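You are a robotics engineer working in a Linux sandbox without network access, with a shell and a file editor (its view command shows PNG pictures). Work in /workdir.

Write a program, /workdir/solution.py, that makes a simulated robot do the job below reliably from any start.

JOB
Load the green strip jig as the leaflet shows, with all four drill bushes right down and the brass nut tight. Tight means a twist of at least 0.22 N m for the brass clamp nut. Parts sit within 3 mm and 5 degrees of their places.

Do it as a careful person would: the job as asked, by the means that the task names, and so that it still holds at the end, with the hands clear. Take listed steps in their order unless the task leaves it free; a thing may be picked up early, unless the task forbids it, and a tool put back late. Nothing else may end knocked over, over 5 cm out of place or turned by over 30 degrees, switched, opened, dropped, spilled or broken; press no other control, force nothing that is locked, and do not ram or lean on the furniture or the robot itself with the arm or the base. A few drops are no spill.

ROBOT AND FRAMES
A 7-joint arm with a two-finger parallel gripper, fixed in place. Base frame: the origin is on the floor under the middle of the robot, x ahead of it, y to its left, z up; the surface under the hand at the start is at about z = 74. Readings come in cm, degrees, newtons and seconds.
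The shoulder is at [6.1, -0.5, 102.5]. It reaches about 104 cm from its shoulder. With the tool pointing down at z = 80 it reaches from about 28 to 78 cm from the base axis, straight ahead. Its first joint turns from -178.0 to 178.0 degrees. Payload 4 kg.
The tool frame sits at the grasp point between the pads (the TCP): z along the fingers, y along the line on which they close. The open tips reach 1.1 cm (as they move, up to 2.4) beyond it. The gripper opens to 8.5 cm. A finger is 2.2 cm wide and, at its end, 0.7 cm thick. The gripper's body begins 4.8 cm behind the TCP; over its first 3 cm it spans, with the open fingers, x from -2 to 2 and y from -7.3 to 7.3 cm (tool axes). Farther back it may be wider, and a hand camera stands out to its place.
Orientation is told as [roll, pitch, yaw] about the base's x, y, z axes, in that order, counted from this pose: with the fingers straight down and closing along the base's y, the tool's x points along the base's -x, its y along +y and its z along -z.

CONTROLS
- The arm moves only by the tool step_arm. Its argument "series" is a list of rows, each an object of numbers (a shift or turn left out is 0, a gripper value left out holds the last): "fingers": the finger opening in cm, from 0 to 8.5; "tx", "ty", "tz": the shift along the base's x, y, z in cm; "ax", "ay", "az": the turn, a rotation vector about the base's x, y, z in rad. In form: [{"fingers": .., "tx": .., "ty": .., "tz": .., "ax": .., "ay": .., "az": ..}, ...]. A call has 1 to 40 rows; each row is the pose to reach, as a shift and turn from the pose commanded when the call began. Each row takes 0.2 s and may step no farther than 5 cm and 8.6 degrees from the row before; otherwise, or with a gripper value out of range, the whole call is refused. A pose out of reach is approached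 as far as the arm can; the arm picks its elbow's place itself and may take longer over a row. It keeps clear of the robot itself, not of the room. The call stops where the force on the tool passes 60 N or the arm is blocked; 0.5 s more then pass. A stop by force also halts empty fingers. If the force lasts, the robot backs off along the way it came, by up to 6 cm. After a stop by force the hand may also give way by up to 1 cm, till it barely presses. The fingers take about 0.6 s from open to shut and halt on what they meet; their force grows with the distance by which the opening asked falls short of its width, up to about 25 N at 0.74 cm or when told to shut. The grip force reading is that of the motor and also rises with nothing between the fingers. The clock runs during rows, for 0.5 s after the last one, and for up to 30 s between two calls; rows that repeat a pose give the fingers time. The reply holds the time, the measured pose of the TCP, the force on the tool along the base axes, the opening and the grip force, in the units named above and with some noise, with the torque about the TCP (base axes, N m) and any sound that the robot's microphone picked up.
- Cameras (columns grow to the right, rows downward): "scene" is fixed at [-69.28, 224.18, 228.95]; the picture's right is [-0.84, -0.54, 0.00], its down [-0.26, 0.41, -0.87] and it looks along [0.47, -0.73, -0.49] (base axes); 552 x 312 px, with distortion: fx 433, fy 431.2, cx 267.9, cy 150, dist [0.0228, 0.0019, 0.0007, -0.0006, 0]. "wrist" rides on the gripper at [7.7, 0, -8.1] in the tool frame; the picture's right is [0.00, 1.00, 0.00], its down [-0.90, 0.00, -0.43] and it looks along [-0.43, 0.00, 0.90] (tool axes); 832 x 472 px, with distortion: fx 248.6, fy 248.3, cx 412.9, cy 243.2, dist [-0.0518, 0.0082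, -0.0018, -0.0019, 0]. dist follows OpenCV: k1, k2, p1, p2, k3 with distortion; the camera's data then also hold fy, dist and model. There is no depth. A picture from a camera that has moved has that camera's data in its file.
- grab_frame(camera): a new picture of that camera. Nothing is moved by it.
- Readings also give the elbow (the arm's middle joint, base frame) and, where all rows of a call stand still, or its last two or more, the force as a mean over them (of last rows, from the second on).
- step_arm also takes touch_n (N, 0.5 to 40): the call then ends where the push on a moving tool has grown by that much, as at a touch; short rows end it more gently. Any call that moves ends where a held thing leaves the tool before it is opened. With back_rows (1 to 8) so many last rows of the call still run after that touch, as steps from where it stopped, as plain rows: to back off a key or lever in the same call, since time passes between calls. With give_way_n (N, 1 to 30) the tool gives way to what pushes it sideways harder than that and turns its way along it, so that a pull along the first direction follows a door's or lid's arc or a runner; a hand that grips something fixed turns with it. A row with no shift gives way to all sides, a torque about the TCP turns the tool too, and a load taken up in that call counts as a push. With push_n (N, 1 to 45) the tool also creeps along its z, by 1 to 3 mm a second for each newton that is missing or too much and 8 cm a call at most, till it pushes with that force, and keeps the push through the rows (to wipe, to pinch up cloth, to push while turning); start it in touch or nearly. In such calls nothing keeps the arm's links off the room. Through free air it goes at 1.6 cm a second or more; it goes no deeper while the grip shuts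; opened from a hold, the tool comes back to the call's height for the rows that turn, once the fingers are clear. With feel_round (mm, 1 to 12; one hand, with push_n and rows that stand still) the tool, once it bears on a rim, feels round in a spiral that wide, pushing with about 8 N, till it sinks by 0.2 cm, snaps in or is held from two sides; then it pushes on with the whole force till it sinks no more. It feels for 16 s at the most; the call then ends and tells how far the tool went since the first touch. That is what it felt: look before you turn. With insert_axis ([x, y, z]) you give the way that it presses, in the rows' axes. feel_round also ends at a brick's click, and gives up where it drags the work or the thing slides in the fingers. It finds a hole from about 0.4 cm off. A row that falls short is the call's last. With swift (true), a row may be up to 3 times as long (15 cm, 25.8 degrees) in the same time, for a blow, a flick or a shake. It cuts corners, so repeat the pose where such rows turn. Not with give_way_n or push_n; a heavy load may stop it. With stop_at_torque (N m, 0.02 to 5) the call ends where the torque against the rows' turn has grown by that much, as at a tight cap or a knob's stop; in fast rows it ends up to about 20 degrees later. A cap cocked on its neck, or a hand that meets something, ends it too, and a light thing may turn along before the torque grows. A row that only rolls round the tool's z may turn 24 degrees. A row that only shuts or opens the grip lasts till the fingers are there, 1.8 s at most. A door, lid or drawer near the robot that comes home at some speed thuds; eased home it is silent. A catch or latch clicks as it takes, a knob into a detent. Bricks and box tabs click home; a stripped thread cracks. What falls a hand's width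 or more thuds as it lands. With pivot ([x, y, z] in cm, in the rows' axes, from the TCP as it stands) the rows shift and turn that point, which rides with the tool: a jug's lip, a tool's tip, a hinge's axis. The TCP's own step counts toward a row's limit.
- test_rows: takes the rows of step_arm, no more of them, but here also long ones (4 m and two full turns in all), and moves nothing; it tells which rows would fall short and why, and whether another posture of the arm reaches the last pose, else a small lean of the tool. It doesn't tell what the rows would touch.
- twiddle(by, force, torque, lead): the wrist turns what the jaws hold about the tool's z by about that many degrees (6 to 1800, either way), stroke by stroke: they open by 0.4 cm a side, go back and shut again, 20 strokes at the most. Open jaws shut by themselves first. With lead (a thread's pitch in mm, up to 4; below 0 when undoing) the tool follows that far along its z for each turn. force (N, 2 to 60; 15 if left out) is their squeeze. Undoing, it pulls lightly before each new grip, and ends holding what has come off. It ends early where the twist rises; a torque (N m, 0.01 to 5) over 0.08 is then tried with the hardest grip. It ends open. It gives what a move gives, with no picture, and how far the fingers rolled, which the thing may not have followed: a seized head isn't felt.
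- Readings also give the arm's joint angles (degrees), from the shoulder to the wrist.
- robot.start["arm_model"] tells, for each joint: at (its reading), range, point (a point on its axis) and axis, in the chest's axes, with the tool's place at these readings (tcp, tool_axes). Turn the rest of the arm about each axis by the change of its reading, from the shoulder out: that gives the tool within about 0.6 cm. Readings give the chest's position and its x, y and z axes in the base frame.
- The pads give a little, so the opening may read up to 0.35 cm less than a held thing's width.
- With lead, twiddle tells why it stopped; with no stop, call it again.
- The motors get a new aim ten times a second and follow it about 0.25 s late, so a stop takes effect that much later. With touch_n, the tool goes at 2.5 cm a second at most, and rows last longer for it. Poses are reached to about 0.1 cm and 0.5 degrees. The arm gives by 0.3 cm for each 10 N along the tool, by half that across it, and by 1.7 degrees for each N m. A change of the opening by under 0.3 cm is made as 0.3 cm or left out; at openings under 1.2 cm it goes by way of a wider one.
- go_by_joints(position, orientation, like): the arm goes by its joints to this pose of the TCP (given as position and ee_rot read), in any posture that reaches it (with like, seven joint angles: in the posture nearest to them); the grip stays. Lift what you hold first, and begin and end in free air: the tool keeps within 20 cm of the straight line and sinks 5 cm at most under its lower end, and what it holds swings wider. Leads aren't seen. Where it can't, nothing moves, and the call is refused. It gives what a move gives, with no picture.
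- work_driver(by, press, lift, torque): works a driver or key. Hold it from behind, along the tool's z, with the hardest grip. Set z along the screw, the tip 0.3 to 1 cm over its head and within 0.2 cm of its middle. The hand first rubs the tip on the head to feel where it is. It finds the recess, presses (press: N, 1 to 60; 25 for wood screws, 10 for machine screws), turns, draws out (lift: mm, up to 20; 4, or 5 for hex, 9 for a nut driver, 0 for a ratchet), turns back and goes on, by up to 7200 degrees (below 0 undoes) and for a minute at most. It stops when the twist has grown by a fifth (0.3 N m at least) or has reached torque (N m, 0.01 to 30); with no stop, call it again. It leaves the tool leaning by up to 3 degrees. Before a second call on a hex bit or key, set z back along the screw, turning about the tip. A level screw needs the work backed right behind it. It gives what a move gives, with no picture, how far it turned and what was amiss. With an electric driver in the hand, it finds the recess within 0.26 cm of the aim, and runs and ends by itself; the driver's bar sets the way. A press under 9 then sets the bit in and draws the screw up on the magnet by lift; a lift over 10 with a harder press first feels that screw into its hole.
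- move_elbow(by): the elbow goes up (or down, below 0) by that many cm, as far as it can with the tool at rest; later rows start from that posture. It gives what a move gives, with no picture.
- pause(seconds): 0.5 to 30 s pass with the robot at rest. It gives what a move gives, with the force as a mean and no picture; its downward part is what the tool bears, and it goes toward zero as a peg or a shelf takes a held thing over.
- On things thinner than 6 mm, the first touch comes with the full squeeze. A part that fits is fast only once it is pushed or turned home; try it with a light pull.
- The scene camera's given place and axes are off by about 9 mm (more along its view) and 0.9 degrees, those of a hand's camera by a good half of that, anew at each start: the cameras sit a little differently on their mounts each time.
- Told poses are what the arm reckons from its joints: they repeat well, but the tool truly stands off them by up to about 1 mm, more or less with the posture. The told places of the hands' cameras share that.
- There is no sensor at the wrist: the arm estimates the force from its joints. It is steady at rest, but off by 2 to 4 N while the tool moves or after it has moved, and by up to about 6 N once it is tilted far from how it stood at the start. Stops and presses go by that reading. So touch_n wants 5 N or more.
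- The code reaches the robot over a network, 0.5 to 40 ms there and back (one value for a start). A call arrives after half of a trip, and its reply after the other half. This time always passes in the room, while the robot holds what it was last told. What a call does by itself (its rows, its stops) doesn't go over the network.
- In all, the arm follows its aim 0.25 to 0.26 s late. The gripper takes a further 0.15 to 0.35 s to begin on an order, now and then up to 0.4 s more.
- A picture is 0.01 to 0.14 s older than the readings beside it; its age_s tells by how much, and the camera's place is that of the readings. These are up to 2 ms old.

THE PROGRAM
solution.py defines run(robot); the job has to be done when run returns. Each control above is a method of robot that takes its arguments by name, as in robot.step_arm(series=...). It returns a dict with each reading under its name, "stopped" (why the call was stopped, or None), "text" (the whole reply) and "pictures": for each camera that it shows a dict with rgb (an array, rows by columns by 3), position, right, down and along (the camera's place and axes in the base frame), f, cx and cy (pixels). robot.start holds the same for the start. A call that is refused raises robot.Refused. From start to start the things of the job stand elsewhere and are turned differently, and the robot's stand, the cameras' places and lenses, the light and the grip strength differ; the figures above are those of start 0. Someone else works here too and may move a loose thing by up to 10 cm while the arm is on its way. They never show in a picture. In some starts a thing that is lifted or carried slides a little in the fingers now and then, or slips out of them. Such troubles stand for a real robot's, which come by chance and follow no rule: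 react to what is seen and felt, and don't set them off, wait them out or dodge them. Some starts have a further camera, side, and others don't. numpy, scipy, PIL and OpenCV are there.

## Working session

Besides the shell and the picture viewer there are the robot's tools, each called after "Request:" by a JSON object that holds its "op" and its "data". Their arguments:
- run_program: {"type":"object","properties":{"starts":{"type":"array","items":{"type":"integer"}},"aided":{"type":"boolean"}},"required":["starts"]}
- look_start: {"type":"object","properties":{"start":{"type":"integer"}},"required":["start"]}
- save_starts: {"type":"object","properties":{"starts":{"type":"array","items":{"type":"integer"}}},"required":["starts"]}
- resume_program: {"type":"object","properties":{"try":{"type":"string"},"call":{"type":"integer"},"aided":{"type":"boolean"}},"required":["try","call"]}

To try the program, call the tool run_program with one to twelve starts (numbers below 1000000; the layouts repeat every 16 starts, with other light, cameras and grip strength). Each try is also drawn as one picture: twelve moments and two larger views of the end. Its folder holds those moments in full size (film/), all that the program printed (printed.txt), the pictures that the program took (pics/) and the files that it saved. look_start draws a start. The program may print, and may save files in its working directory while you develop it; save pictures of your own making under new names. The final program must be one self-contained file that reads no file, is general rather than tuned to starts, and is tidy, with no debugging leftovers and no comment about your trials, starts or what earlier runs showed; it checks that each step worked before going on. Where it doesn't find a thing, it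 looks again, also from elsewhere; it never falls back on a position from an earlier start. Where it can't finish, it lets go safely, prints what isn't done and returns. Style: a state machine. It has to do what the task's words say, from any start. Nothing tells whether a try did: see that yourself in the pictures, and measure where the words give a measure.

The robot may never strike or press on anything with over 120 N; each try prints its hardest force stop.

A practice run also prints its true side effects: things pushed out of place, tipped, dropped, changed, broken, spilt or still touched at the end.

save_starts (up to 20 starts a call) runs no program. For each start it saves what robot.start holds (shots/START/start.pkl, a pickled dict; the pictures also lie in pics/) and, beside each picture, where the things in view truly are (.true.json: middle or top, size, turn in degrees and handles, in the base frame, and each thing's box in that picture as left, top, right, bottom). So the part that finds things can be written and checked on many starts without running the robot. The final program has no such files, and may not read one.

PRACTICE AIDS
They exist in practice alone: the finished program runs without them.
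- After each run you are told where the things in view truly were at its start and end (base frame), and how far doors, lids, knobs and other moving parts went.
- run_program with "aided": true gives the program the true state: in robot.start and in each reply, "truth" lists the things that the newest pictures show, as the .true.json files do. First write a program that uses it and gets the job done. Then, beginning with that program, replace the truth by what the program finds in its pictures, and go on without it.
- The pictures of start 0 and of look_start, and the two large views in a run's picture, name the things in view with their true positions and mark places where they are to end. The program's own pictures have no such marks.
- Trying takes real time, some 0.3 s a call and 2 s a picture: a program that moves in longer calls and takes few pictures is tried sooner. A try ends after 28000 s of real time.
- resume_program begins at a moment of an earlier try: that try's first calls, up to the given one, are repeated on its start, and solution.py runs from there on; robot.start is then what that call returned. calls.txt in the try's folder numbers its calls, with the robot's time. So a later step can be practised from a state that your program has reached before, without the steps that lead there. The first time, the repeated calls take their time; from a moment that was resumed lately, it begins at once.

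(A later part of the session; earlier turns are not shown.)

View /workdir/runs/032_start71210/film.png

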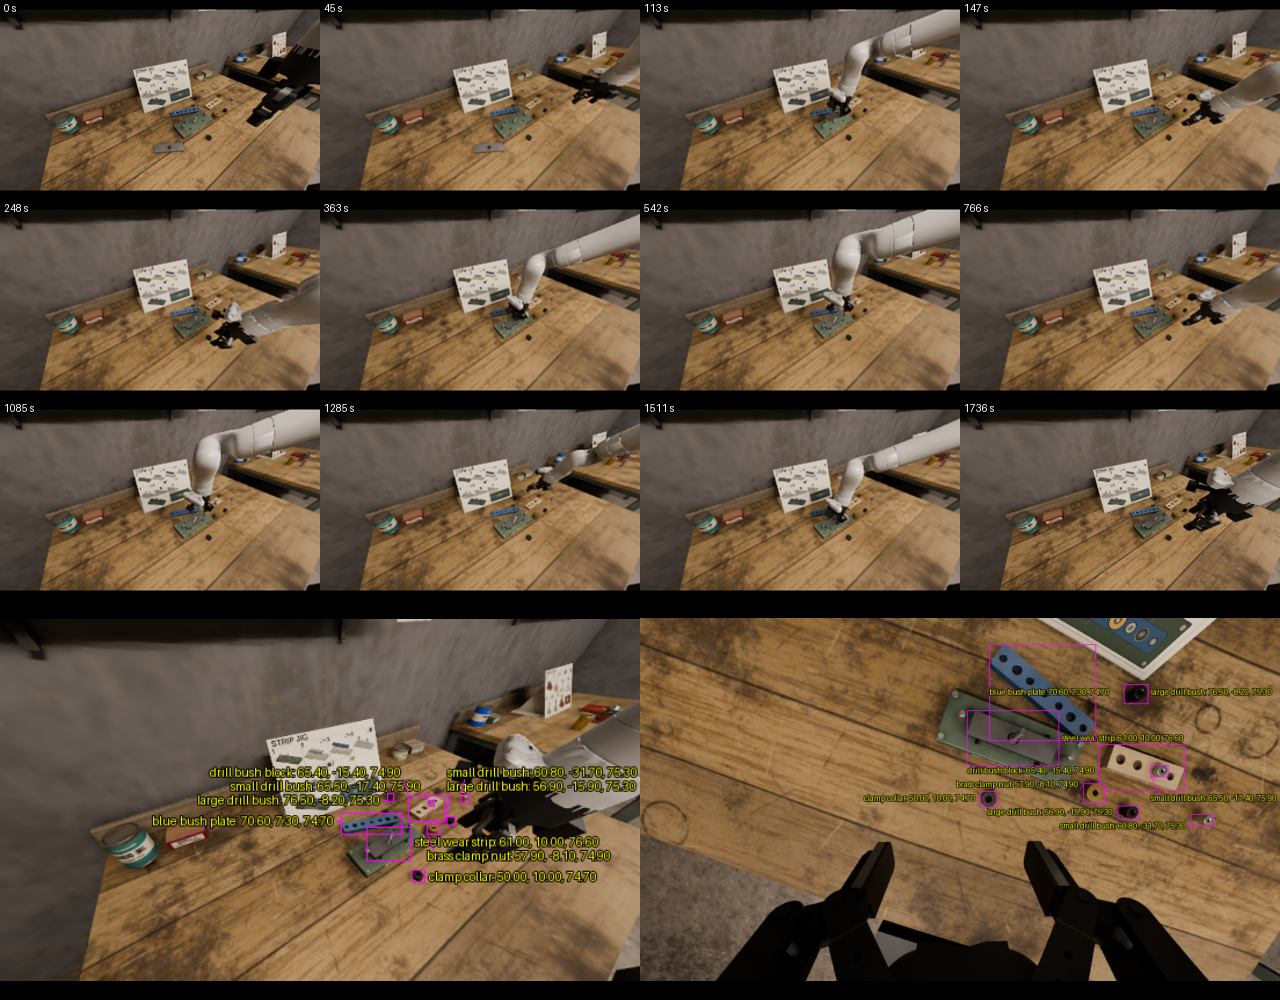

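```bash
cd /workdir; ls runs/032_start71210 runs/032_start71210/pics | head -60; cat runs/032_start71210/printed.txt; head -150 runs/032_start71210/calls.txt | cut -c1-200; ls dev dev/src* 
```

```text
runs/032_start71210:
calls.txt
film
film.png
pics
printed.txt
solution.py

runs/032_start71210/pics:
000_scene.json
000_scene.png
000_wrist.json
000_wrist.png
006_wrist.json
006_wrist.png
009_wrist.json
009_wrist.png
011_wrist.json
011_wrist.png
014_wrist.json
014_wrist.png
018_wrist.json
018_wrist.png
020_wrist.json
020_wrist.png
022_wrist.json
022_wrist.png
025_wrist.json
025_wrist.png
027_wrist.json
027_wrist.png
029_wrist.json
029_wrist.png
032_wrist.json
032_wrist.png
034_wrist.json
034_wrist.png
036_wrist.json
036_wrist.png
039_wrist.json
039_wrist.png
043_wrist.json
043_wrist.png
047_wrist.json
047_wrist.png
051_wrist.json
051_wrist.png
057_wrist.json
057_wrist.png
061_wrist.json
061_wrist.png
079_wrist.json
079_wrist.png
081_wrist.json
081_wrist.png
083_wrist.json
083_wrist.png
085_wrist.json
085_wrist.png
089_wrist.json
Gave up at CHOOSE. Not done: put in 1 x steel strip; put in 1 x blue plate; put in 2 x large bush; put in 2 x small bush; put in 1 x collar; put in 1 x brass nut; tighten the nut.
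1 1.5 s step_arm
2 3.8 s step_arm
3 11.4 s go_by_joints
4 14.9 s step_arm
5 14.9 s grab_frame
6 18.1 s step_arm
7 18.1 s grab_frame
8 20.6 s step_arm
9 20.6 s grab_frame
10 23.8 s step_arm
11 23.8 s grab_frame
12 26.2 s step_arm
13 30.6 s step_arm
14 30.6 s grab_frame
15 33.0 s step_arm
16 33.0 s grab_frame
17 35.3 s step_arm
18 35.3 s grab_frame
19 37.7 s step_arm
20 37.7 s grab_frame
21 40.1 s step_arm
22 40.1 s grab_frame
23 42.4 s step_arm
24 42.4 s grab_frame
25 44.8 s step_arm
26 44.8 s grab_frame
27 47.2 s step_arm
28 47.2 s grab_frame
29 49.5 s step_arm
30 49.6 s grab_frame
31 51.9 s step_arm
32 51.9 s grab_frame
33 53.1 s step_arm
34 58.0 s step_arm
35 58.0 s grab_frame
36 63.4 s step_arm
37 64.9 s step_arm
38 64.9 s grab_frame
39 96.6 s step_arm
40 99.2 s step_arm
41 99.2 s grab_frame
42 100.5 s step_arm
43 104.2 s step_arm
44 105.5 s step_arm
45 107.2 s step_arm
46 107.2 s grab_frame
47 109.6 s step_arm
48 112.8 s step_arm
49 112.8 s grab_frame
50 114.3 s step_arm
51 115.7 s step_arm
52 123.8 s step_arm
53 126.1 s step_arm
54 127.6 s step_arm
55 129.7 s step_arm
56 131.0 s step_arm
57 132.5 s step_arm
58 135.4 s step_arm
59 138.8 s step_arm
60 140.9 s step_arm
61 142.8 s step_arm
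62 146.8 s step_arm
63 146.8 s grab_frame
64 148.6 s step_arm
65 148.6 s grab_frame
66 150.5 s step_arm
67 150.5 s grab_frame
68 152.3 s step_arm
69 152.3 s grab_frame
70 173.5 s step_arm
71 176.8 s step_arm
72 176.8 s grab_frame
73 178.2 s step_arm
74 181.9 s step_arm
75 183.2 s step_arm
76 184.7 s step_arm
77 184.7 s grab_frame
78 187.4 s step_arm
79 188.7 s step_arm
80 188.7 s grab_frame
81 190.3 s step_arm
82 191.6 s step_arm
83 199.8 s step_arm
84 201.7 s step_arm
85 203.2 s step_arm
86 205.3 s step_arm
87 206.6 s step_arm
88 208.2 s step_arm
89 211.1 s step_arm
90 214.7 s step_arm
91 216.8 s step_arm
92 218.7 s step_arm
93 222.6 s step_arm
94 222.6 s grab_frame
95 224.4 s step_arm
96 224.5 s grab_frame
97 226.4 s step_arm
98 226.4 s grab_frame
99 228.2 s step_arm
100 228.2 s grab_frame
101 248.3 s step_arm
102 251.6 s step_arm
103 251.6 s grab_frame
104 253.0 s step_arm
105 256.7 s step_arm
106 258.0 s step_arm
107 259.7 s step_arm
108 259.7 s grab_frame
109 262.4 s step_arm
110 263.7 s step_arm
111 263.7 s grab_frame
112 265.3 s step_arm
113 266.6 s step_arm
114 274.7 s step_arm
115 275.9 s step_arm
116 278.3 s step_arm
117 279.8 s step_arm
118 281.9 s step_arm
119 283.2 s step_arm
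120 284.9 s step_arm
121 287.9 s step_arm
122 291.3 s step_arm
123 293.4 s step_arm
124 295.3 s step_arm
125 299.2 s step_arm
126 299.2 s grab_frame
127 301.0 s step_arm
128 301.1 s grab_frame
129 303.0 s step_arm
130 303.0 s grab_frame
131 304.8 s step_arm
132 304.8 s grab_frame
133 324.1 s step_arm
134 327.4 s step_arm
135 327.4 s grab_frame
136 328.8 s step_arm
137 332.5 s step_arm
138 333.8 s step_arm
139 335.5 s step_arm
140 335.5 s grab_frame
141 338.2 s step_arm
142 339.5 s step_arm
143 339.5 s grab_frame
144 341.1 s step_arm
145 342.4 s step_arm
146 350.5 s step_arm
147 351.6 s step_arm
148 353.7 s step_arm
149 355.2 s step_arm
150 357.4 s step_arm
dev:
R.pkl
a.log
b.log
base.py
brief.sh
build.sh
cal.pkl
cal1.py
cal2.py
cam.py
cfg.py
data.py
debug.py
ed.py
ev.sh
false.pkl
inject.py
jigs.pkl
joints.py
leaf.pkl
log.txt
m0.png
m004.npy
m1.png
m2.png
m3.png
meas.py
mont.py
obs004.pkl
scenes.pkl
seg.sh
sheet.py
slides.py
sol.py
src
src_before_drag
src_final2
survey_script.py
t1.py
t10.py
t11.py
t12.py
t13.py
t14.py
t15.py
t16.py
t17.py
t18.py
t19.py
t2.log
t2.py
t20.py
t21.py
t22.py
t23.py
t24.py
t25.py
t26.py
t3.py
t4.py
t5.py
t6.py
t7.py
t8.py
t9.py
t_cal.py
v.png
v2.png
x1.py
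x2.py

dev/src:
00_head.py
10_geometry.py
20_things.py
30_pictures.py
40_finding.py
50_scene.py
60_arm.py
70_planning.py
80_job.py

dev/src_before_drag:
00_head.py
10_geometry.py
20_things.py
30_pictures.py
40_finding.py
50_scene.py
60_arm.py
70_planning.py
80_job.py

dev/src_final2:
00_head.py
10_geometry.py
20_things.py
30_pictures.py
40_finding.py
50_scene.py
60_arm.py
70_planning.py
80_job.py
```

```bash
cd /workdir; wc -l dev/src/*; cat dev/src/80_job.py
```

```text
   21 dev/src/00_head.py
  234 dev/src/10_geometry.py
   69 dev/src/20_things.py
  172 dev/src/30_pictures.py
  284 dev/src/40_finding.py
  139 dev/src/50_scene.py
  158 dev/src/60_arm.py
  243 dev/src/70_planning.py
  427 dev/src/80_job.py
 1747 total

# ---------------------------------------------------------------- the job

BENCH = 74.0      # about the height of the bench top
HOVER = 4.2       # how high over a grip the hand takes its last look
OVER_JIG = 9.1    # the height of a part's foot when it is brought over the jig
TIGHT = 0.3       # the twist that the nut must bear: 0.22 and a margin


class State(Enum):
    """Each state is the method of Job by that name, which returns the next state."""

    ORIENT = auto()
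    SURVEY = auto()
    CHOOSE = auto()
    SEARCH = auto()
    SWEEP = auto()
    DRAG = auto()
    AIM = auto()
    TAKE = auto()
    BRING = auto()
    LOWER = auto()
    RELEASE = auto()
    PRESS = auto()
    SCREW = auto()
    TIGHTEN = auto()
    INSPECT = auto()
    RECOVER = auto()
    DONE = auto()


HANDLING = {State.DRAG, State.AIM, State.TAKE, State.BRING, State.LOWER}
# How often a state may be entered for one seat before the job is given up.
PATIENCE = dict.fromkeys(State, 16) | {State.ORIENT: 9, State.SWEEP: 4, State.BRING: 40, State.TIGHTEN: 4}


class Job:
    def __init__(self, robot):
        self.arm = Arm(robot)
        self.scene = None
        self.overviews = []
        self.focus = origin(self.arm.pose)    # where to look next for what is not known
        self.part = self.grip = self.drag_plan = None
        self.holding = False
        self.twist = 0.0                      # the twist that the nut was last felt to bear
        self.touch_error = 0.0                # how much too high the fingers felt the last seated part
        self.fumbles = 0                      # how many grips in a row have failed
        self.visits = Counter()
        self.round = 0                        # how often the present state was entered before
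        self.broken_off = None

    @property
    def tight(self):
        return self.twist > TIGHT

    def run(self):
        state = State.ORIENT
        try:
            while state is not State.DONE:
                visit = state, len(self.scene.seated) if self.scene else 0
                self.round = self.visits[visit]
                self.visits[visit] += 1
                if self.round >= PATIENCE[state]:
                    break
                try:
                    state = getattr(self, state.name.lower())()
                except (Stopped, self.arm.robot.Refused, np.linalg.LinAlgError) as trouble:
                    print(f"{state.name} broke off: {trouble}")
                    if state is not State.RECOVER:
                        self.broken_off, state = state, State.RECOVER
        finally:
            self.leave()
            self.report(state)

    # ---- the states

    def orient(self):
        """Look over the bench from high up until the jig and the leaflet are found."""
        arm = self.arm
        azimuth = float(np.clip(arm.azimuth(self.focus), AZIMUTHS[0] + 25, AZIMUTHS[1] - 25))
        self.focus = arm.at(50, azimuth + 35 * (self.round + 1) * (-1) ** self.round, BENCH)
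        arm.unwind(azimuth)
        for offset, swing, pitch in ((-22, 100, 0), (-8, 25, 28), (8, -25, 28), (22, -100, 0)):
            arm.slide(arm.from_polar((50, azimuth + offset, BENCH + 31, swing, pitch)), 4)
            self.overviews = self.overviews[-7:] + [arm.shoot()]
        bench = calibrate(self.overviews, BENCH)
        arm.mount = self.overviews[0].mount
        jig = bench and find_jig(self.overviews, bench)
        leaflet = jig and find_leaflet(self.overviews, bench, arm.azimuth(jig.middle))
        if leaflet:
            self.scene = Scene(bench, jig, leaflet)
            return State.SURVEY
        if jig:
            self.focus = jig.middle
        return State.ORIENT

    def survey(self):
        """Look at the bench round the jig from nearer by, measure the jig and take stock."""
        arm, scene = self.arm, self.scene
        azimuth = arm.azimuth(scene.jig.middle) + 6 * wrap(self.round, 3)
        outer = [(71, 75.5, azimuth + offset) for offset in range(45, -46, -18)]
        inner = [(52, 51, azimuth + offset) for offset in range(-39, 40, 26)]
        shots = self.look([(arm.at(eye, angle, scene.bench + 26), arm.at(target, angle, scene.bench), 0)
                           for eye, target, angle in outer + inner])
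        shots += self.look_at_jig()
        for shot in self.overviews:
            shot.mount_at(arm.mount)
        bench = calibrate(shots + self.overviews, scene.bench) or scene.bench
        arm.mount = shots[0].mount
        for thing in scene.things:
            thing.pose = shift(z=bench - scene.bench) @ thing.pose
        scene.bench = bench
        scene.jig = fit(scene.jig, shots, scene.others(scene.jig), slack=(6, 4, 3, 2, 1.5, 1, 1))
        scene.leaflet = fit(scene.leaflet, shots + self.overviews, slack=(9, 6, 4, 3, 2, 1.5))
        for seat, part in scene.seated.items():
            part.pose = scene.place_of(seat)
        scene.update(shots, area_under(shots, 22, 0.125))
        return State.CHOOSE

    def choose(self):
        """Pick the part for the next seat, and its way there: direct, by a spare place, or dragged first."""
        arm, scene = self.arm, self.scene
        if not scene.empty_seats:
            return State.INSPECT if self.tight else State.SCREW
        seat = scene.empty_seats[0]
        parts = scene.loose_of(seat.shape)
        parts = list(filter(scene.on_jig, parts)) or parts
        stubborn, self.fumbles = self.fumbles > 2, self.fumbles % 3
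        for plan in () if stubborn else (functools.partial(grip_to_seat, seat=seat), grip_to_spare_place):
            choices = [(grip, part) for part in parts if (grip := plan(arm, scene, part))]
            if choices:
                self.grip, self.part = min(choices, key=lambda choice: choice[0].cost)
                return State.AIM
        for part in parts:
            self.part, self.focus, self.drag_plan = part, part.middle, plan_drag(arm, scene, part)
            if self.drag_plan:
                return State.DRAG
        return State.SEARCH

    def search(self):
        """Look round where a part was last; go on to the whole bench if it is not there or keeps failing."""
        scene = self.scene
        self.look_round(self.focus)
        lost = any(seat.shape in scene.missing() for seat in scene.empty_seats[:1])
        if lost or self.round % 6 == 5:
            return State.SWEEP
        return State.SURVEY if self.round % 6 == 4 else State.CHOOSE

    def sweep(self):
        """Look at all of the bench within reach, the nearest places first, until no part is missing."""
        arm, scene = self.arm, self.scene
        azimuth = arm.azimuth(scene.jig.middle) + 8 * wrap(self.round, 3)
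        places = [arm.at(radius, azimuth + offset, scene.bench)
                  for radius, step in ((78, 20), (50, 27)) for offset in range(-3 * step, 3 * step + 1, step)]
        for place in sorted(places + [scene.jig.middle], key=lambda place: np.linalg.norm(place - self.focus)):
            with contextlib.suppress(Stopped):
                self.look_round(place)
            if self.round == 0 and not scene.missing():
                break
        return State.CHOOSE

    def drag(self):
        """Press on a part that lies too far out or too close to other things, and draw it along."""
        arm, (opening, tool, pull) = self.arm, self.drag_plan
        tool = self.hover_over(tool, opening)
        check(arm.slide(shift(z=1.5) @ tool, 0.45, touch_n=8))
        depth = np.ptp(self.part.surface[:, 2]) / 2 + 0.4
        check(not arm.feel_down(tool[2, 3] - depth, 8, 0.15) and "nothing is felt")
        self.scene.loose.remove(self.part)
        self.focus = self.part.middle + pull
        check(arm.rise(-0.8))    # the arm gives, and so presses with about 15 N
        arm.slide(shift(*pull * (1 + 0.5 / np.linalg.norm(pull))) @ arm.pose, 0.5, touch_n=25)
        check(arm.rise(HOVER + 1, 0.7))
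        return State.SEARCH

    def aim(self):
        self.grip.tool = self.hover_over(self.grip.tool, self.grip.opening)
        return State.TAKE

    def take(self):
        """Grip the part, make sure by its width and by sight that it is between the pads, and lift it."""
        arm, grip = self.arm, self.grip
        self.fumbles += 1
        self.descend_to(grip.tool)
        arm.fingers(0)
        check(abs(arm.opening - grip.width + 0.05) > 0.3 and "the width is wrong")
        pose = grip.tool @ grip.held.pose
        if grip.width == grip.held.shape.width:    # pads on the end faces of a round part hide it
            seen = find_gripped(Thing(grip.held.shape, pose), arm.shoot(), self.scene.others(self.part))
            check(seen is None and "it lies elsewhere")
            pose = seen.pose
        grip.held.pose = inverse(arm.pose) @ pose
        self.scene.loose.remove(self.part)
        self.holding, self.fumbles = True, 0
        check(arm.rise(5.8 if self.scene.on_jig(self.part) else 4.5, 1.0))
        return State.BRING

    def bring(self):
        """Carry the part over its place, and see how it now sits in the fingers."""
        arm, grip = self.arm, self.grip
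        self.go(shift(z=OVER_JIG - grip.seat.foot if grip.seat else 4.5) @ grip.tool_at(grip.target))
        shot = arm.shoot()
        before, grip.held = grip.held, find_held(grip.held, shot)
        first, second = (shot.pixels(carry(shot.tool, thing.surface)) for thing in (before, grip.held))
        if np.linalg.norm(first - second, axis=1).mean() < 4:
            return State.LOWER
        if not can_put(arm, self.scene, grip, shift(z=0.3) @ grip.target):
            self.divert()
        return State.BRING

    def lower(self):
        """Let the part down until it bears; feel round for the hole if it stops short."""
        arm, grip = self.arm, self.grip
        goal = grip.tool_at(grip.target)
        clear = shift(z=0.7 + (grip.seat.entry - grip.seat.foot if grip.seat else 0)) @ goal
        if not arm.slide(clear, 0.45, touch_n=8):
            arm.settle(clear)
        for attempt in range(4):
            self.check_hold()
            if attempt == 2:
                arm.note(arm.robot.step_arm(series=[{}] * 3, push_n=10, feel_round=3, insert_axis=[0, 0, -1]))
            arm.feel_down(goal[2, 3] - 0.5, stride=0.15)
            self.check_hold()
            if arm.pose[2, 3] - goal[2, 3] < (0.35 if attempt < 2 else 0.6) or not grip.seat:
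                return State.RELEASE
        check(arm.rise(max(clear[2, 3] - arm.pose[2, 3], 0) + 0.5, 0.5))
        grip.misses += 1
        if grip.misses == 2:
            self.divert()
        return State.BRING

    def release(self):
        arm, grip = self.arm, self.grip
        if self.holding:
            arm.fingers(grip.width + 1.0)
        self.holding, self.focus = False, origin(grip.target)
        check(arm.rise(3.0, 0.7))
        if grip.seat:
            return State.PRESS
        self.scene.loose.append(Thing(grip.held.shape, grip.target))
        return State.SURVEY if grip.misses else State.SEARCH

    def press(self):
        """Press on the part that was put in, and feel whether it is right down."""
        scene, seat = self.scene, self.grip.seat
        scene.seated[seat] = Thing(seat.shape, scene.place_of(seat))
        error = self.feel_top(seat, seat.foot)
        if -0.4 < error - self.touch_error < 0.28:
            self.touch_error = error if seat.shape is not NUT else self.touch_error
            return State.CHOOSE
        del scene.seated[seat]
        return State.SEARCH

    def screw(self):
        """Run the nut down its thread until it bears on the collar."""
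        arm, scene, seat = self.arm, self.scene, SEATS[-1]
        nut = scene.seated[seat]
        foot = nut.pose[2, 3] - scene.jig.pose[2, 3]
        turns = max(foot - NUT_DOWN, 0) / THREAD_LEAD + 1
        self.straddle_nut()
        snug = arm.note(arm.robot.twiddle(by=float(min(360 * turns, 1500)), force=15, torque=TIGHT,
                                          lead=10 * THREAD_LEAD))
        check(arm.rise(2.5, 0.7))
        foot += self.feel_top(seat, foot) - self.touch_error
        nut.pose = scene.jig.pose @ shift(z=foot)
        if not NUT_DOWN - 0.25 < foot < seat.foot + 0.3:
            self.focus = scene.seated.pop(seat).middle
            return State.SEARCH
        return State.TIGHTEN if foot < NUT_DOWN + 0.12 and (snug or turns < 1.5) else State.SCREW

    def tighten(self):
        """Turn the nut on in short strokes until it bears the twist, told by the reading's drop as the fingers open."""
        arm = self.arm
        self.straddle_nut()
        for _ in range(18):
            arm.fingers(0)
            check(arm.follow([arm.pose @ turn("z", 3), arm.pose @ turn("z", 6)]))
            gripping = arm.reply["ft_torque"][2]
            arm.fingers(NUT.width + 0.8)
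            self.twist = gripping - arm.reply["ft_torque"][2]
            if self.tight:
                break
        check(arm.rise(2.5, 0.7))
        return State.INSPECT if self.tight else State.SCREW

    def inspect(self):
        """Look at the loaded jig from both ends; feel for any bush that is not plainly seen."""
        scene, shots = self.scene, self.look_at_jig()
        for seat in SEATS:
            part = scene.seated[seat]
            if seat.along and fit(part, shots, scene.others(part), slack=(1,)).score < FOUND:
                if abs(self.feel_top(seat, seat.foot) - self.touch_error) > 0.35:
                    self.focus = scene.seated.pop(seat).middle
                    return State.SEARCH
        return State.DONE

    def recover(self):
        """Get clear after a step broke off, and take up the job from what the hand now holds."""
        arm = self.arm
        if self.slipped():
            self.holding, self.focus = False, origin(arm.pose)
        if self.broken_off in (State.TAKE, State.TIGHTEN) and not self.holding:
            arm.fingers(arm.opening + 1.0)
        arm.rise(3.0, 0.5)
        if arm.wound_up or self.round % 4 == 3:
            arm.unwind()
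        if self.holding:
            return State.BRING
        return State.SEARCH if self.broken_off in HANDLING else self.broken_off

    # ---- the end

    def leave(self):
        """Set down whatever is still held, and take the hand clear of the work."""
        arm = self.arm
        if self.holding:
            with contextlib.suppress(Stopped, arm.robot.Refused):
                self.divert()
                self.go(shift(z=4.5) @ self.grip.tool_at(self.grip.target))
            arm.feel_down(self.scene.bench)
        if self.holding or arm.reply["grip_force"] > 5:
            arm.fingers(arm.opening + 1.0)
        arm.rise(max(BENCH + 25 - arm.pose[2, 3], 2))

    def report(self, state):
        if state is State.DONE:
            print(f"The jig is loaded and the nut bears a twist of {self.twist:.2f} N m.")
            return
        parts = Counter(seat.shape.name for seat in (self.scene.empty_seats if self.scene else SEATS))
        undone = [f"put in {count} x {name}" for name, count in parts.items()]
        undone += ["check the loaded jig" if self.tight else "tighten the nut"]
        print(f"Gave up at {state.name}. Not done: {'; '.join(undone)}.")

    # ---- moving, looking and feeling

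    def slipped(self):
        return self.holding and self.arm.opening < self.grip.width - 0.5

    def check_hold(self):
        check(self.slipped() and "the part slipped out")

    def go(self, goal, slack=1.0):
        arm = self.arm
        if arm.wound_up and not self.holding:
            arm.unwind()
        check(arm.follow(plan_way(arm, self.scene, goal, self.grip.held if self.holding else None)))
        check(np.linalg.norm(change(arm.pose, goal) * (1, 1, 1, 15, 15, 15)) > slack and "the arm fell short")
        self.check_hold()

    def descend_to(self, tool):
        """From over a pose down to it, round a part and without meeting anything."""
        arm = self.arm
        check(arm.slide(shift(z=min(HOVER - 0.5, arm.pose[2, 3] - tool[2, 3])) @ tool))
        arm.feel_down(tool[2, 3])
        check(arm.pose[2, 3] > tool[2, 3] + 0.25 and "something is in the way")
        check(arm.settle(tool))

    def divert(self):
        """Send the held part to a spare place, as nearly upright as the hand can set it."""
        arm, grip = self.arm, self.grip
        places = spare_places(arm, self.scene, self.part)
        places = [(cost + abs(arm.swing(grip.tool_at(pose)) - arm.wrist) / 100, pose) for pose, cost in places
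                  if can_put(arm, self.scene, grip, pose)]
        if places:
            grip.target = min(places, key=lambda place: place[0])[1]
        else:
            grip.target = grip.tool @ grip.held.pose
        grip.seat = None

    def look(self, views):
        """A shot for each (eye, target, swing) that the arm can get to."""
        shots = []
        self.arm.fingers(FULL_OPENING)
        for view in views:
            tool = plan_view(self.arm, self.scene, *view)
            if tool is not None:
                self.go(tool, slack=15)
                shots.append(self.arm.shoot())
        check(len(shots) < 2 and "there is no view")
        return shots

    def look_round(self, point):
        arm, point = self.arm, np.append(point[:2], self.scene.bench)
        out, side = toward(arm.azimuth(point)), toward(arm.azimuth(point) + 90)
        eyes = [point + a * out + b * side + 22 * UP for a, b in ((-9, -8), (3, -8), (3, 8), (-9, 8))]
        self.scene.update(self.look([(eye, point, 0) for eye in eyes]), Grid(point - 20, point + 20, 0.125))

    def look_at_jig(self):
        jig = self.scene.jig.middle
        side = toward(self.arm.azimuth(jig) + 90)
        return self.look([(jig + s * 10 * side + 17 * UP, jig, s * 80) for s in BOTH])

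    def hover_over(self, tool, opening):
        """Go over a pose at the part and look.  Returns the pose made good for where the part is seen."""
        before, self.focus = self.part.pose, self.part.middle
        self.arm.fingers(opening)
        self.go(shift(z=HOVER) @ tool)
        check(not self.scene.confirm(self.arm.shoot(), self.part.middle) and "something has moved")
        return self.part.pose @ inverse(before) @ tool

    def feel_top(self, seat, foot):
        """Press on a part in the jig whose foot is expected at height `foot`; returns how much higher it is."""
        arm, jig = self.arm, self.scene.jig
        opening = 1.2 if seat.along else 1.6
        top = foot + seat.shape.height
        point = carry(jig.pose, (seat.along, 0, top + finger_tip(opening)))
        tool = min((tool_pose(point, bearing(jig.pose[:3, 0]) + spin, 0) for spin in (0, 180)),
                   key=lambda tool: abs(arm.swing(tool) - arm.wrist))
        lift = max(1.8, 8.4 - top)
        self.go(shift(z=lift) @ tool)
        arm.fingers(opening)
        if not arm.slide(shift(z=1.5) @ tool, 0.45, touch_n=8):
            arm.feel_down(point[2] - 1.3, 8, 0.15)
        error = arm.pose[2, 3] + 0.1 - point[2]
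        check(arm.rise(max(lift - error, 1), 1.0))
        return error

    def straddle_nut(self):
        arm, nut = self.arm, self.scene.seated[SEATS[-1]]
        tool = tool_pose(origin(nut.pose) + (0.45 + finger_tip(NUT.width)) * UP, arm.azimuth(nut.middle) + 85, 0)
        arm.fingers(NUT.width + 1.4)
        self.go(shift(z=2.2) @ tool)
        self.descend_to(tool)


def run(robot):
    Job(robot).run()
```

```bash
cd /workdir; cat dev/src/60_arm.py dev/src/20_things.py; cat dev/debug.py; cat dev/build.sh; cat dev/brief.sh
```

```text
# ---------------------------------------------------------------- the arm

DOWN = np.diag([-1.0, 1.0, -1.0, 1.0])    # the tool at roll, pitch and yaw 0
CAMERA_PLACE = np.array([7.7, 0.0, -8.1])
ALOFT = 112.0                             # a height at which the hand is clear of all that is on the bench
AZIMUTHS = (-150, 85)                     # beyond these the arm comes near the mast on its stand


class Stopped(Exception):
    """A step did not get to its end."""


def check(trouble):
    if trouble:
        raise Stopped(trouble)


def tool_pose(point, heading, pitch):
    """The tool with its camera side toward `heading` and its fingers pitched up toward that side."""
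    return shift(*point) @ turn("z", heading + 180) @ turn("y", pitch) @ DOWN


def heading_of(tool):
    return bearing(tool[:3, 1]) + 90


def pitch_of(tool):
    return float(np.degrees(np.arctan2(tool[:3, 2] @ toward(heading_of(tool)), -tool[2, 2])))


def change(start, goal):
    """The shift and the rotation vector (rad) from one pose to another, along the base's axes."""
    rotation = Rotation.from_matrix(goal[:3, :3] @ start[:3, :3].T)
    return np.concatenate([origin(goal) - origin(start), rotation.as_rotvec()])


def moved(pose, step):
    """The pose after a shift and a turn about its own origin, given along the base's axes."""
    return shift(*origin(pose)) @ nudge(step) @ shift(*-origin(pose)) @ pose


def row_to(start, goal):
    return dict(zip(("tx", "ty", "tz", "ax", "ay", "az"), change(start, goal).tolist()))


def eased(count):
    """Shares of a way, one for each of `count` rows, that start and end slowly."""
    speeds = np.minimum(np.minimum(np.arange(count) + 1, count - np.arange(count)), 3)
    return np.cumsum(speeds) / speeds.sum()


class Arm:
    def __init__(self, robot):
        self.robot, self.mount = robot, None
        self.note(robot.start)
        model = robot.start["arm_model"]
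        joints = np.array(model["point"])
        self.shoulder = np.array(robot.start["chest position"]) + (*joints[0, :2], joints[1, 2])
        self.upper, self.fore, self.hand = np.linalg.norm(
            np.diff([joints[1], joints[3], joints[5], model["tcp"]], axis=0), axis=1)

    def note(self, reply):
        self.reply, self.opening, self.wrist = reply, reply["grip_width"], reply["joint angles"][6]
        self.pose = shift(*reply["position"]) @ turn("xyz", reply["ee_rot"]) @ DOWN
        return reply.get("stopped")

    def azimuth(self, point):
        return bearing(point - self.shoulder)

    def radius(self, point):
        return float(np.hypot(*(point - self.shoulder)[:2]))

    def at(self, radius, azimuth, z):
        return self.shoulder * (1, 1, 0) + radius * toward(azimuth) + z * UP

    def spare_reach(self, tool):
        wrist = carry(tool, (0, 0, -self.hand))
        return self.upper + self.fore - 1.5 - np.linalg.norm(wrist - self.shoulder)

    def reaches(self, tool):
        """Whether the arm gets there with its elbow up and its wrist well inside its ranges."""
        line = carry(tool, (0, 0, -self.hand)) - self.shoulder
        length, out = np.linalg.norm(line), np.hypot(*line[:2])
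        if length < 30 or out < 20 or self.spare_reach(tool) < 0 or not AZIMUTHS[0] < bearing(line) < AZIMUTHS[1]:
            return False
        rise = np.arctan2(line[2], out) - np.arccos(
            (self.fore ** 2 + length ** 2 - self.upper ** 2) / (2 * self.fore * length))
        forearm = (np.cos(rise) * toward(bearing(line)) + np.sin(rise) * UP) @ tool[:3, :3]
        return 12 < angle_between(forearm, UP) < 110 and abs(bearing(forearm)) < 155

    def swing(self, tool):
        """The tool's heading against the arm's azimuth; the last joint reads about the same."""
        return wrap(heading_of(tool) - self.azimuth(origin(tool)))

    def polar(self, tool):
        point = origin(tool)
        return np.array([self.radius(point), self.azimuth(point), point[2], self.swing(tool), pitch_of(tool)])

    def from_polar(self, values):
        radius, azimuth, z, swing, pitch = values
        return tool_pose(self.at(radius, azimuth, z), azimuth + swing, pitch)

    @property
    def wound_up(self):
        """Whether the wrist has flipped over or come to the end of its turn."""
        return self.reply["joint angles"][5] < 0 or abs(self.wrist) > 174

    def unwind(self, azimuth=None):
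        """Draw up and in, and go to a posture with the elbow up and the wrist in the middle of its range."""
        here = self.azimuth(origin(self.pose))
        azimuth = here if azimuth is None else azimuth
        check(self.rise(min(ALOFT - self.pose[2, 3], 15)))
        check(self.slide(shift(*self.at(50, here, ALOFT) - origin(self.pose)) @ self.pose))
        self.note(self.robot.go_by_joints(position=self.at(50, azimuth, ALOFT).tolist(),
                                          orientation=[0, 0, wrap(azimuth - 180)], like=[azimuth, 20, 0, 80, 0, 80, 0]))

    def follow(self, poses, **options):
        """Pass through the poses, one a row, and rest at the last.  Returns why it stopped, if it did."""
        start, rows = self.pose, []
        for i, pose in enumerate(poses):
            rows.append(row_to(start, pose))
            last = i == len(poses) - 1
            if last or len(rows) == 38 or np.linalg.norm(change(start, pose)[3:]) > 2.7:
                stopped = self.note(self.robot.step_arm(series=rows + rows[-1:] * last, **options))
                if stopped:
                    return stopped
                start, rows = pose, []
        return None

    def slide(self, goal, stride=2.0, **options):
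        """Go straight to a pose, by at most `stride` a row."""
        step = change(self.pose, goal)
        length = max(np.linalg.norm(step[:3]) / stride, np.degrees(np.linalg.norm(step[3:])) / 7)
        return self.follow([moved(self.pose, share * step) for share in eased(int(length) + 3)], **options)

    def settle(self, goal):
        """Take out what is left of the error at a pose in free air."""
        error = change(self.pose, goal)
        if np.linalg.norm(error[:3]) > 0.025 or np.degrees(np.linalg.norm(error[3:])) > 0.15:
            return self.slide(goal)
        return None

    def rise(self, height, stride=2.0):
        return self.slide(shift(z=height) @ self.pose, stride)

    def feel_down(self, z, force=6.0, stride=0.3):
        """Go straight down until the TCP is at height z or meets something."""
        return self.slide(shift(z=z - self.pose[2, 3]) @ self.pose, stride, touch_n=force)

    def fingers(self, opening):
        self.note(self.robot.step_arm(series=[{"fingers": float(min(opening, FULL_OPENING))}] * 3))

    def shoot(self):
        shot = Shot(self.robot.grab_frame(camera="wrist")["pictures"]["wrist"], self.pose, self.opening, self.mount)
        self.mount = shot.mount
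        return shot


# ---------------------------------------------------------------- the things of the job, and the hand

BOTH = (-1, 1)
STRIP = Shape("steel strip", [slab(15, 4, 0, 1.2)], [(0, 1.85)], 0.4)
PLATE = Shape("blue plate", [slab(21.2, 4, 0, 1.4)],
              [(0, 1.15)] + [(s * x, d) for s in BOTH for x, d in ((3.3, 1.25), (6.2, 1.65), (9.2, 1.3))], 0.4)
LARGE = Shape("large bush", [Rod(0, 0, 1.2, 1.4, 2.6), Rod(0, 0, 0.8, 0, 1.4)], [(0, 1.0)], 0.2)
SMALL = Shape("small bush", [Rod(0, 0, 1.0, 1.4, 2.6), Rod(0, 0, 0.6, 0, 1.4)], [(0, 0.5)], 0.2)
COLLAR = Shape("collar", [Rod(0, 0, 1.4, 0, 1.4)], [(0, 1.12)], 0.2)
NUT = Shape("brass nut", [Rod(0, 0, 1.7, 0.6, 1.8), Rod(0, 0, 1.1, 0, 0.6)], [(0, 1.0)], 0.2)
BLOCK = Shape("bush block", [slab(15, 4.4, 0, 1.9)], [(-5.4, 1.7), (-1.8, 1.7), (1.8, 1.3), (5.4, 1.3)], 0.4)
JIG = Shape("jig", [slab(24.5, 8.7, 0, 2.0), Rod(0, 0, 0.5, 2.0, 7.6)]
            + [Rod(s * 9.2, 0, 0.6, 2.0, 5.8) for s in BOTH]
            + [Rod(s * 5.5, t * 2.45, 0.4, 2.0, 2.7) for s in BOTH for t in BOTH]
            + [Rod(s * 11.6, t * 3.63, 0.5, 2.0, 2.4) for s in BOTH for t in BOTH], spacing=0.4)
LEAFLET = Shape("leaflet", [slab(0.2, 42, 0, 29.7)], spacing=1.0)
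LEAFLET_STAND = shift(z=0.3) @ turn("y", 29)
BLOCK_FLOOR = 0.6    # height of the bottom of the block's holes

# The tilts at which each part can come to rest.
RESTS = {STRIP: (0, 90), PLATE: (0, 90), LARGE: (0, 180, 90, 73), SMALL: (0, 180, 90, 73),
         COLLAR: (0, 90), NUT: (0, 180, 90, 45)}


@dataclass(frozen=True, eq=False)
class Seat:
    """A part's place along the jig, and the heights of its foot there and where it starts to go in."""

    shape: Shape
    along: float
    foot: float
    entry: float


# In the leaflet's order.  The nut drops over the stud's plain end to where the thread takes it.
SEATS = (Seat(STRIP, 0, 2.0, 7.6), Seat(PLATE, 0, 3.2, 7.6),
         Seat(LARGE, -6.2, 3.2, 4.6), Seat(LARGE, 6.2, 3.2, 4.6),
         Seat(SMALL, -3.3, 3.2, 4.6), Seat(SMALL, 3.3, 3.2, 4.6),
         Seat(COLLAR, 0, 4.6, 7.6), Seat(NUT, 0, 6.85, 7.6))
NUT_DOWN = 6.0       # height of the nut's foot when it bears on the collar
THREAD_LEAD = 0.15

FULL_OPENING = 8.5
PAD = 1.1            # half the width of a finger


def finger_tip(opening):
    """How far the finger tips reach beyond the TCP."""
    return np.sqrt(5.7 ** 2 - (opening / 2 - 0.5) ** 2) - 3.2


def finger_boxes(opening):
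    """Pad, back, root, links and palm on both sides of the gripper, in the tool's frame."""
    tip, half = finger_tip(opening), opening / 2
    one = [(PAD, half, half + 0.75, tip - 3.75, tip),
           (0.8, half, half + 1.45, tip - 3.75, tip - 1.5),
           (1.35, half - 0.1, half + 2.0, tip - 5.2, tip - 3.75),
           (2.0, half - 0.3, half + 3.05, -7.8, tip - 5.2),
           (2.0, 0.0, half + 3.05, -7.8, -4.8)]
    return [Box((-x, min(s * a, s * b), z0), (x, max(s * a, s * b), z1)) for x, a, b, z0, z1 in one for s in BOTH]


@functools.cache
def hand_shape(opening):
    """The fingers, the camera and the wrist, the last two drawn a little too large."""
    rest = [Box((3.0, -5.0, -12.0), (10.5, 5.0, -6.5)), Rod(0, 0, 4.8, -20.0, -7.8), Rod(0, 0, 6.0, -37.0, -20.0)]
    return Shape("hand", finger_boxes(opening) + rest, spacing=3.0)



# ======== debug hook
import pickle, traceback, time, sys, resource
_L = open("log.txt", "w"); _S = []; _job = [None]; _n = [0]
def _f(x):
    if isinstance(x, Thing): return f"<{x.shape.name} {np.round(x.middle, 2).tolist()} y{bearing(x.pose[:3, 0]):.1f} t{x.tilt:.1f} s{x.score:.2f}>"
    if isinstance(x, np.ndarray) and x.shape == (6,): return str(np.round(x[:3], 2).tolist()) + str(np.round(np.degrees(x[3:]), 1).tolist())
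    if isinstance(x, np.ndarray): return str(np.round(x, 2).tolist())
    if isinstance(x, (list, tuple)): return "[" + " ".join(_f(y) for y in x) + "]"
    if isinstance(x, float): return f"{x:.2f}"
    if isinstance(x, Enum): return x.name
    return str(x).replace("\n", "; ")
def log(*a):
    print(f"c{_n[0]} p{len(_S)}", *map(_f, a), file=_L, flush=True)
class _Proxy:
    def __init__(s, robot): s._r = robot; s.start = robot.start; s.Refused = robot.Refused; s.truth = None; s.C = open("moves.txt", "w"); s.last = None
    def __getattr__(s, name):
        def call(**kw):
            _n[0] += 1
            r = getattr(s._r, name)(**kw)
            if name == "grab_frame":
                s.truth = r.get("truth"); s.pic = {k: v for k, v in r["pictures"]["wrist"].items() if k != "rgb"}
            else:
                print(_n[0], name, len(kw.get("series", [])), {k: v for k, v in kw.items() if k != "series"}, r["text"].replace("\n", "; "), file=s.C, flush=True)
                for line in r["text"].split("\n"):
                    if "sound" in line or "heard" in line: log("SOUND", line)
                if name == "twiddle": log("TWIDDLE", kw["by"], r["stopped"], r["fingers rolled"])
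                if "feel_round" in kw: log("FEEL", (r["stopped"] or "")[:60])
                if _job[0].state_now == "tighten" and s.last and s.last["grip_force"] > 5 > r["grip_force"]: log("TWIST", s.last["ft_torque"][2] - r["ft_torque"][2], s.last["grip_force"])
                s.last = r
            return r
        return call
def _wrap(owner, name, after):
    old = getattr(owner, name)
    def new(*a, **k):
        r = old(*a, **k); after(r, *a, **k); return r
    setattr(owner, name, new)
def _shot(shot, self):
    j = _job[0]; sc = j.scene
    pack = lambda T: [(t.shape.name, t.pose.copy(), t.score) for t in T]
    _S.append(dict(call=_n[0], pic=self.robot.pic, tool=shot.tool, opening=shot.opening, mount=shot.mount, truth=self.robot.truth,
                   scene=sc and (sc.bench, pack([sc.jig, sc.leaflet]), pack(sc.seated.values()), pack(sc.loose)),
                   held=pack([j.grip.held]) if j.grip else None, holding=j.holding))
_wrap(Arm, "shoot", _shot)
_wrap(Scene, "update", lambda r, s, *a: log("UPDATE", s.bench, s.jig, s.loose, [m.name for m in s.missing()]))
_wrap(Scene, "_find_on_top", lambda r, s, *a: log("ONTOP", [m.name for m in s.missing()]))
_wrap(Scene, "confirm", lambda r, s, shot, near: log("AIM", r, _job[0].part, edge_score(_job[0].part, [shot], s.others(_job[0].part)), _job[0].part.middle - near))
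_wrap(Job, "feel_top", lambda r, s, seat, foot: log("TOP", r, foot))
_wrap(Arm, "unwind", lambda r, s, *a: a or log("UNWIND"))
_wrap(Job, "divert", lambda r, s: log("DIVERT", s.grip.misses, Thing(s.grip.held.shape, s.grip.target)))
_fh = find_held
def find_held(held, shot):
    r = _fh(held, shot); log("HELD1", r.score, change(held.pose, r.pose)); return r
def _state(name):
    old = getattr(Job, name)
    def new(j):
        j.state_now = name; log("STATE", name.upper(), len(j.scene.seated) if j.scene else 0, j.round)
        try:
            r = old(j)
        except Exception as e:
            log("STOPPED", repr(e)[:150]); raise
        g = j.grip
        if name == "choose" and r is State.AIM: log("GRIP", j.part, j.arm.polar(g.tool), g.opening, g.cost, g.seat is not None, pitch_of(g.tool_at(g.target)))
        if name == "choose" and r is State.DRAG: log("DRAGPLAN", j.part, j.arm.polar(j.drag_plan[1]), j.drag_plan[2])
        if name == "take": log("HELD0", j.arm.opening, j.arm.reply["grip_force"])
        if name == "lower": log("LOWER", r, change(g.tool_at(g.target), j.arm.pose), j.arm.reply["wrist_force"])
        return r
    setattr(Job, name, new)
for _s in State:
    if _s is not State.DONE: _state(_s.name.lower())
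Job.state_now = None
_fit = fit
def fit(thing, shots, *a, **k):
    r = _fit(thing, shots, *a, **k)
    if _job[0].state_now == "inspect" or (_job[0].state_now == "take" and r.score > 0.2 and np.linalg.norm(r.middle - _job[0].part.middle) < 0.4 and np.linalg.norm(thing.middle - _job[0].part.middle) < 0.2): log("FIT", r, r.middle - thing.middle)
    return r
def run(robot):
    t0 = time.time(); c0 = time.process_time()
    _job[0] = Job(_Proxy(robot))
    try:
        _job[0].run()
    except Exception:
        log(traceback.format_exc()); print(traceback.format_exc()[-600:])
    finally:
        pickle.dump(_S, open("shots.pkl", "wb"))
        v = _job[0].visits
        print(f"{time.time() - t0:.0f}s cpu{time.process_time() - c0:.0f} {resource.getrusage(0).ru_maxrss // 1024}MB {_n[0]}c {len(_S)}p", " ".join(f"{k[0].name}{k[1]}x{n}" for k, n in v.items() if k[0].name in ("RECOVER", "SEARCH", "DRAG", "SWEEP") or n > 1 and k[0].name in ("LOWER", "PRESS", "SURVEY", "ORIENT", "TIGHTEN")))
#!/bin/bash
# build.sh [extra files...]  -> solution.py ; always dev/sol.py without extras
cd /workdir/dev; cat src/*.py > sol.py; cat src/*.py "$@" > ../solution.py
#!/bin/bash
cd /workdir/runs
for r in $(ls -d $1* | sort -V); do python3 - $r <<'P'
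import sys,re
o=[]; tw=[]; lo=1
for l in open(sys.argv[1]+'/log.txt'):
    m=re.match(r'c\d+ p(\d+) (\S+) (.*)',l)
    if not m: o.append(l.strip()[:100]); continue
    p,k,t=m.groups()
    if k=='LOWER':
        z=eval(re.search(r'\[.*?\]',t).group())[2]; o.append(f'L{z}'+('' if t.startswith('REL') else '!'))
    elif k=='TOP': e,f=map(float,t.split()); o.append(f'T{e}')
    elif k=='TWIDDLE': o.append('tw'+('!' if 'twist' in t else ''))
    elif k=='TWIST': tw.append(t.split()[0]); g=t.split()[1]
    elif k=='STOPPED': o.append(f"[p{p} {re.sub(r'Stopped..(stopped in row .*?: )?','',t)[:28]}]")
    elif k in('FEEL','DIVERT','ONTOP','SOUND','UNWIND'): o.append(k)
    elif k=='MODE': o.append('\n  '+t)
    elif k=='STATE' and t.split()[0] in('SWEEP','DRAG'): o.append(t.split()[0])
    elif k=='FIT': lo=min(lo,float(re.search(r' s([0-9.]+)>',t)[1]))
s=re.sub(r'L-?0\.0\d? T-?0\.0\d? ','. ',' '.join(o))
print(sys.argv[1],s,f'twist{len(tw)}:{tw[-1]}/{g}' if tw else '',f'minfit{lo}')
P
done
```

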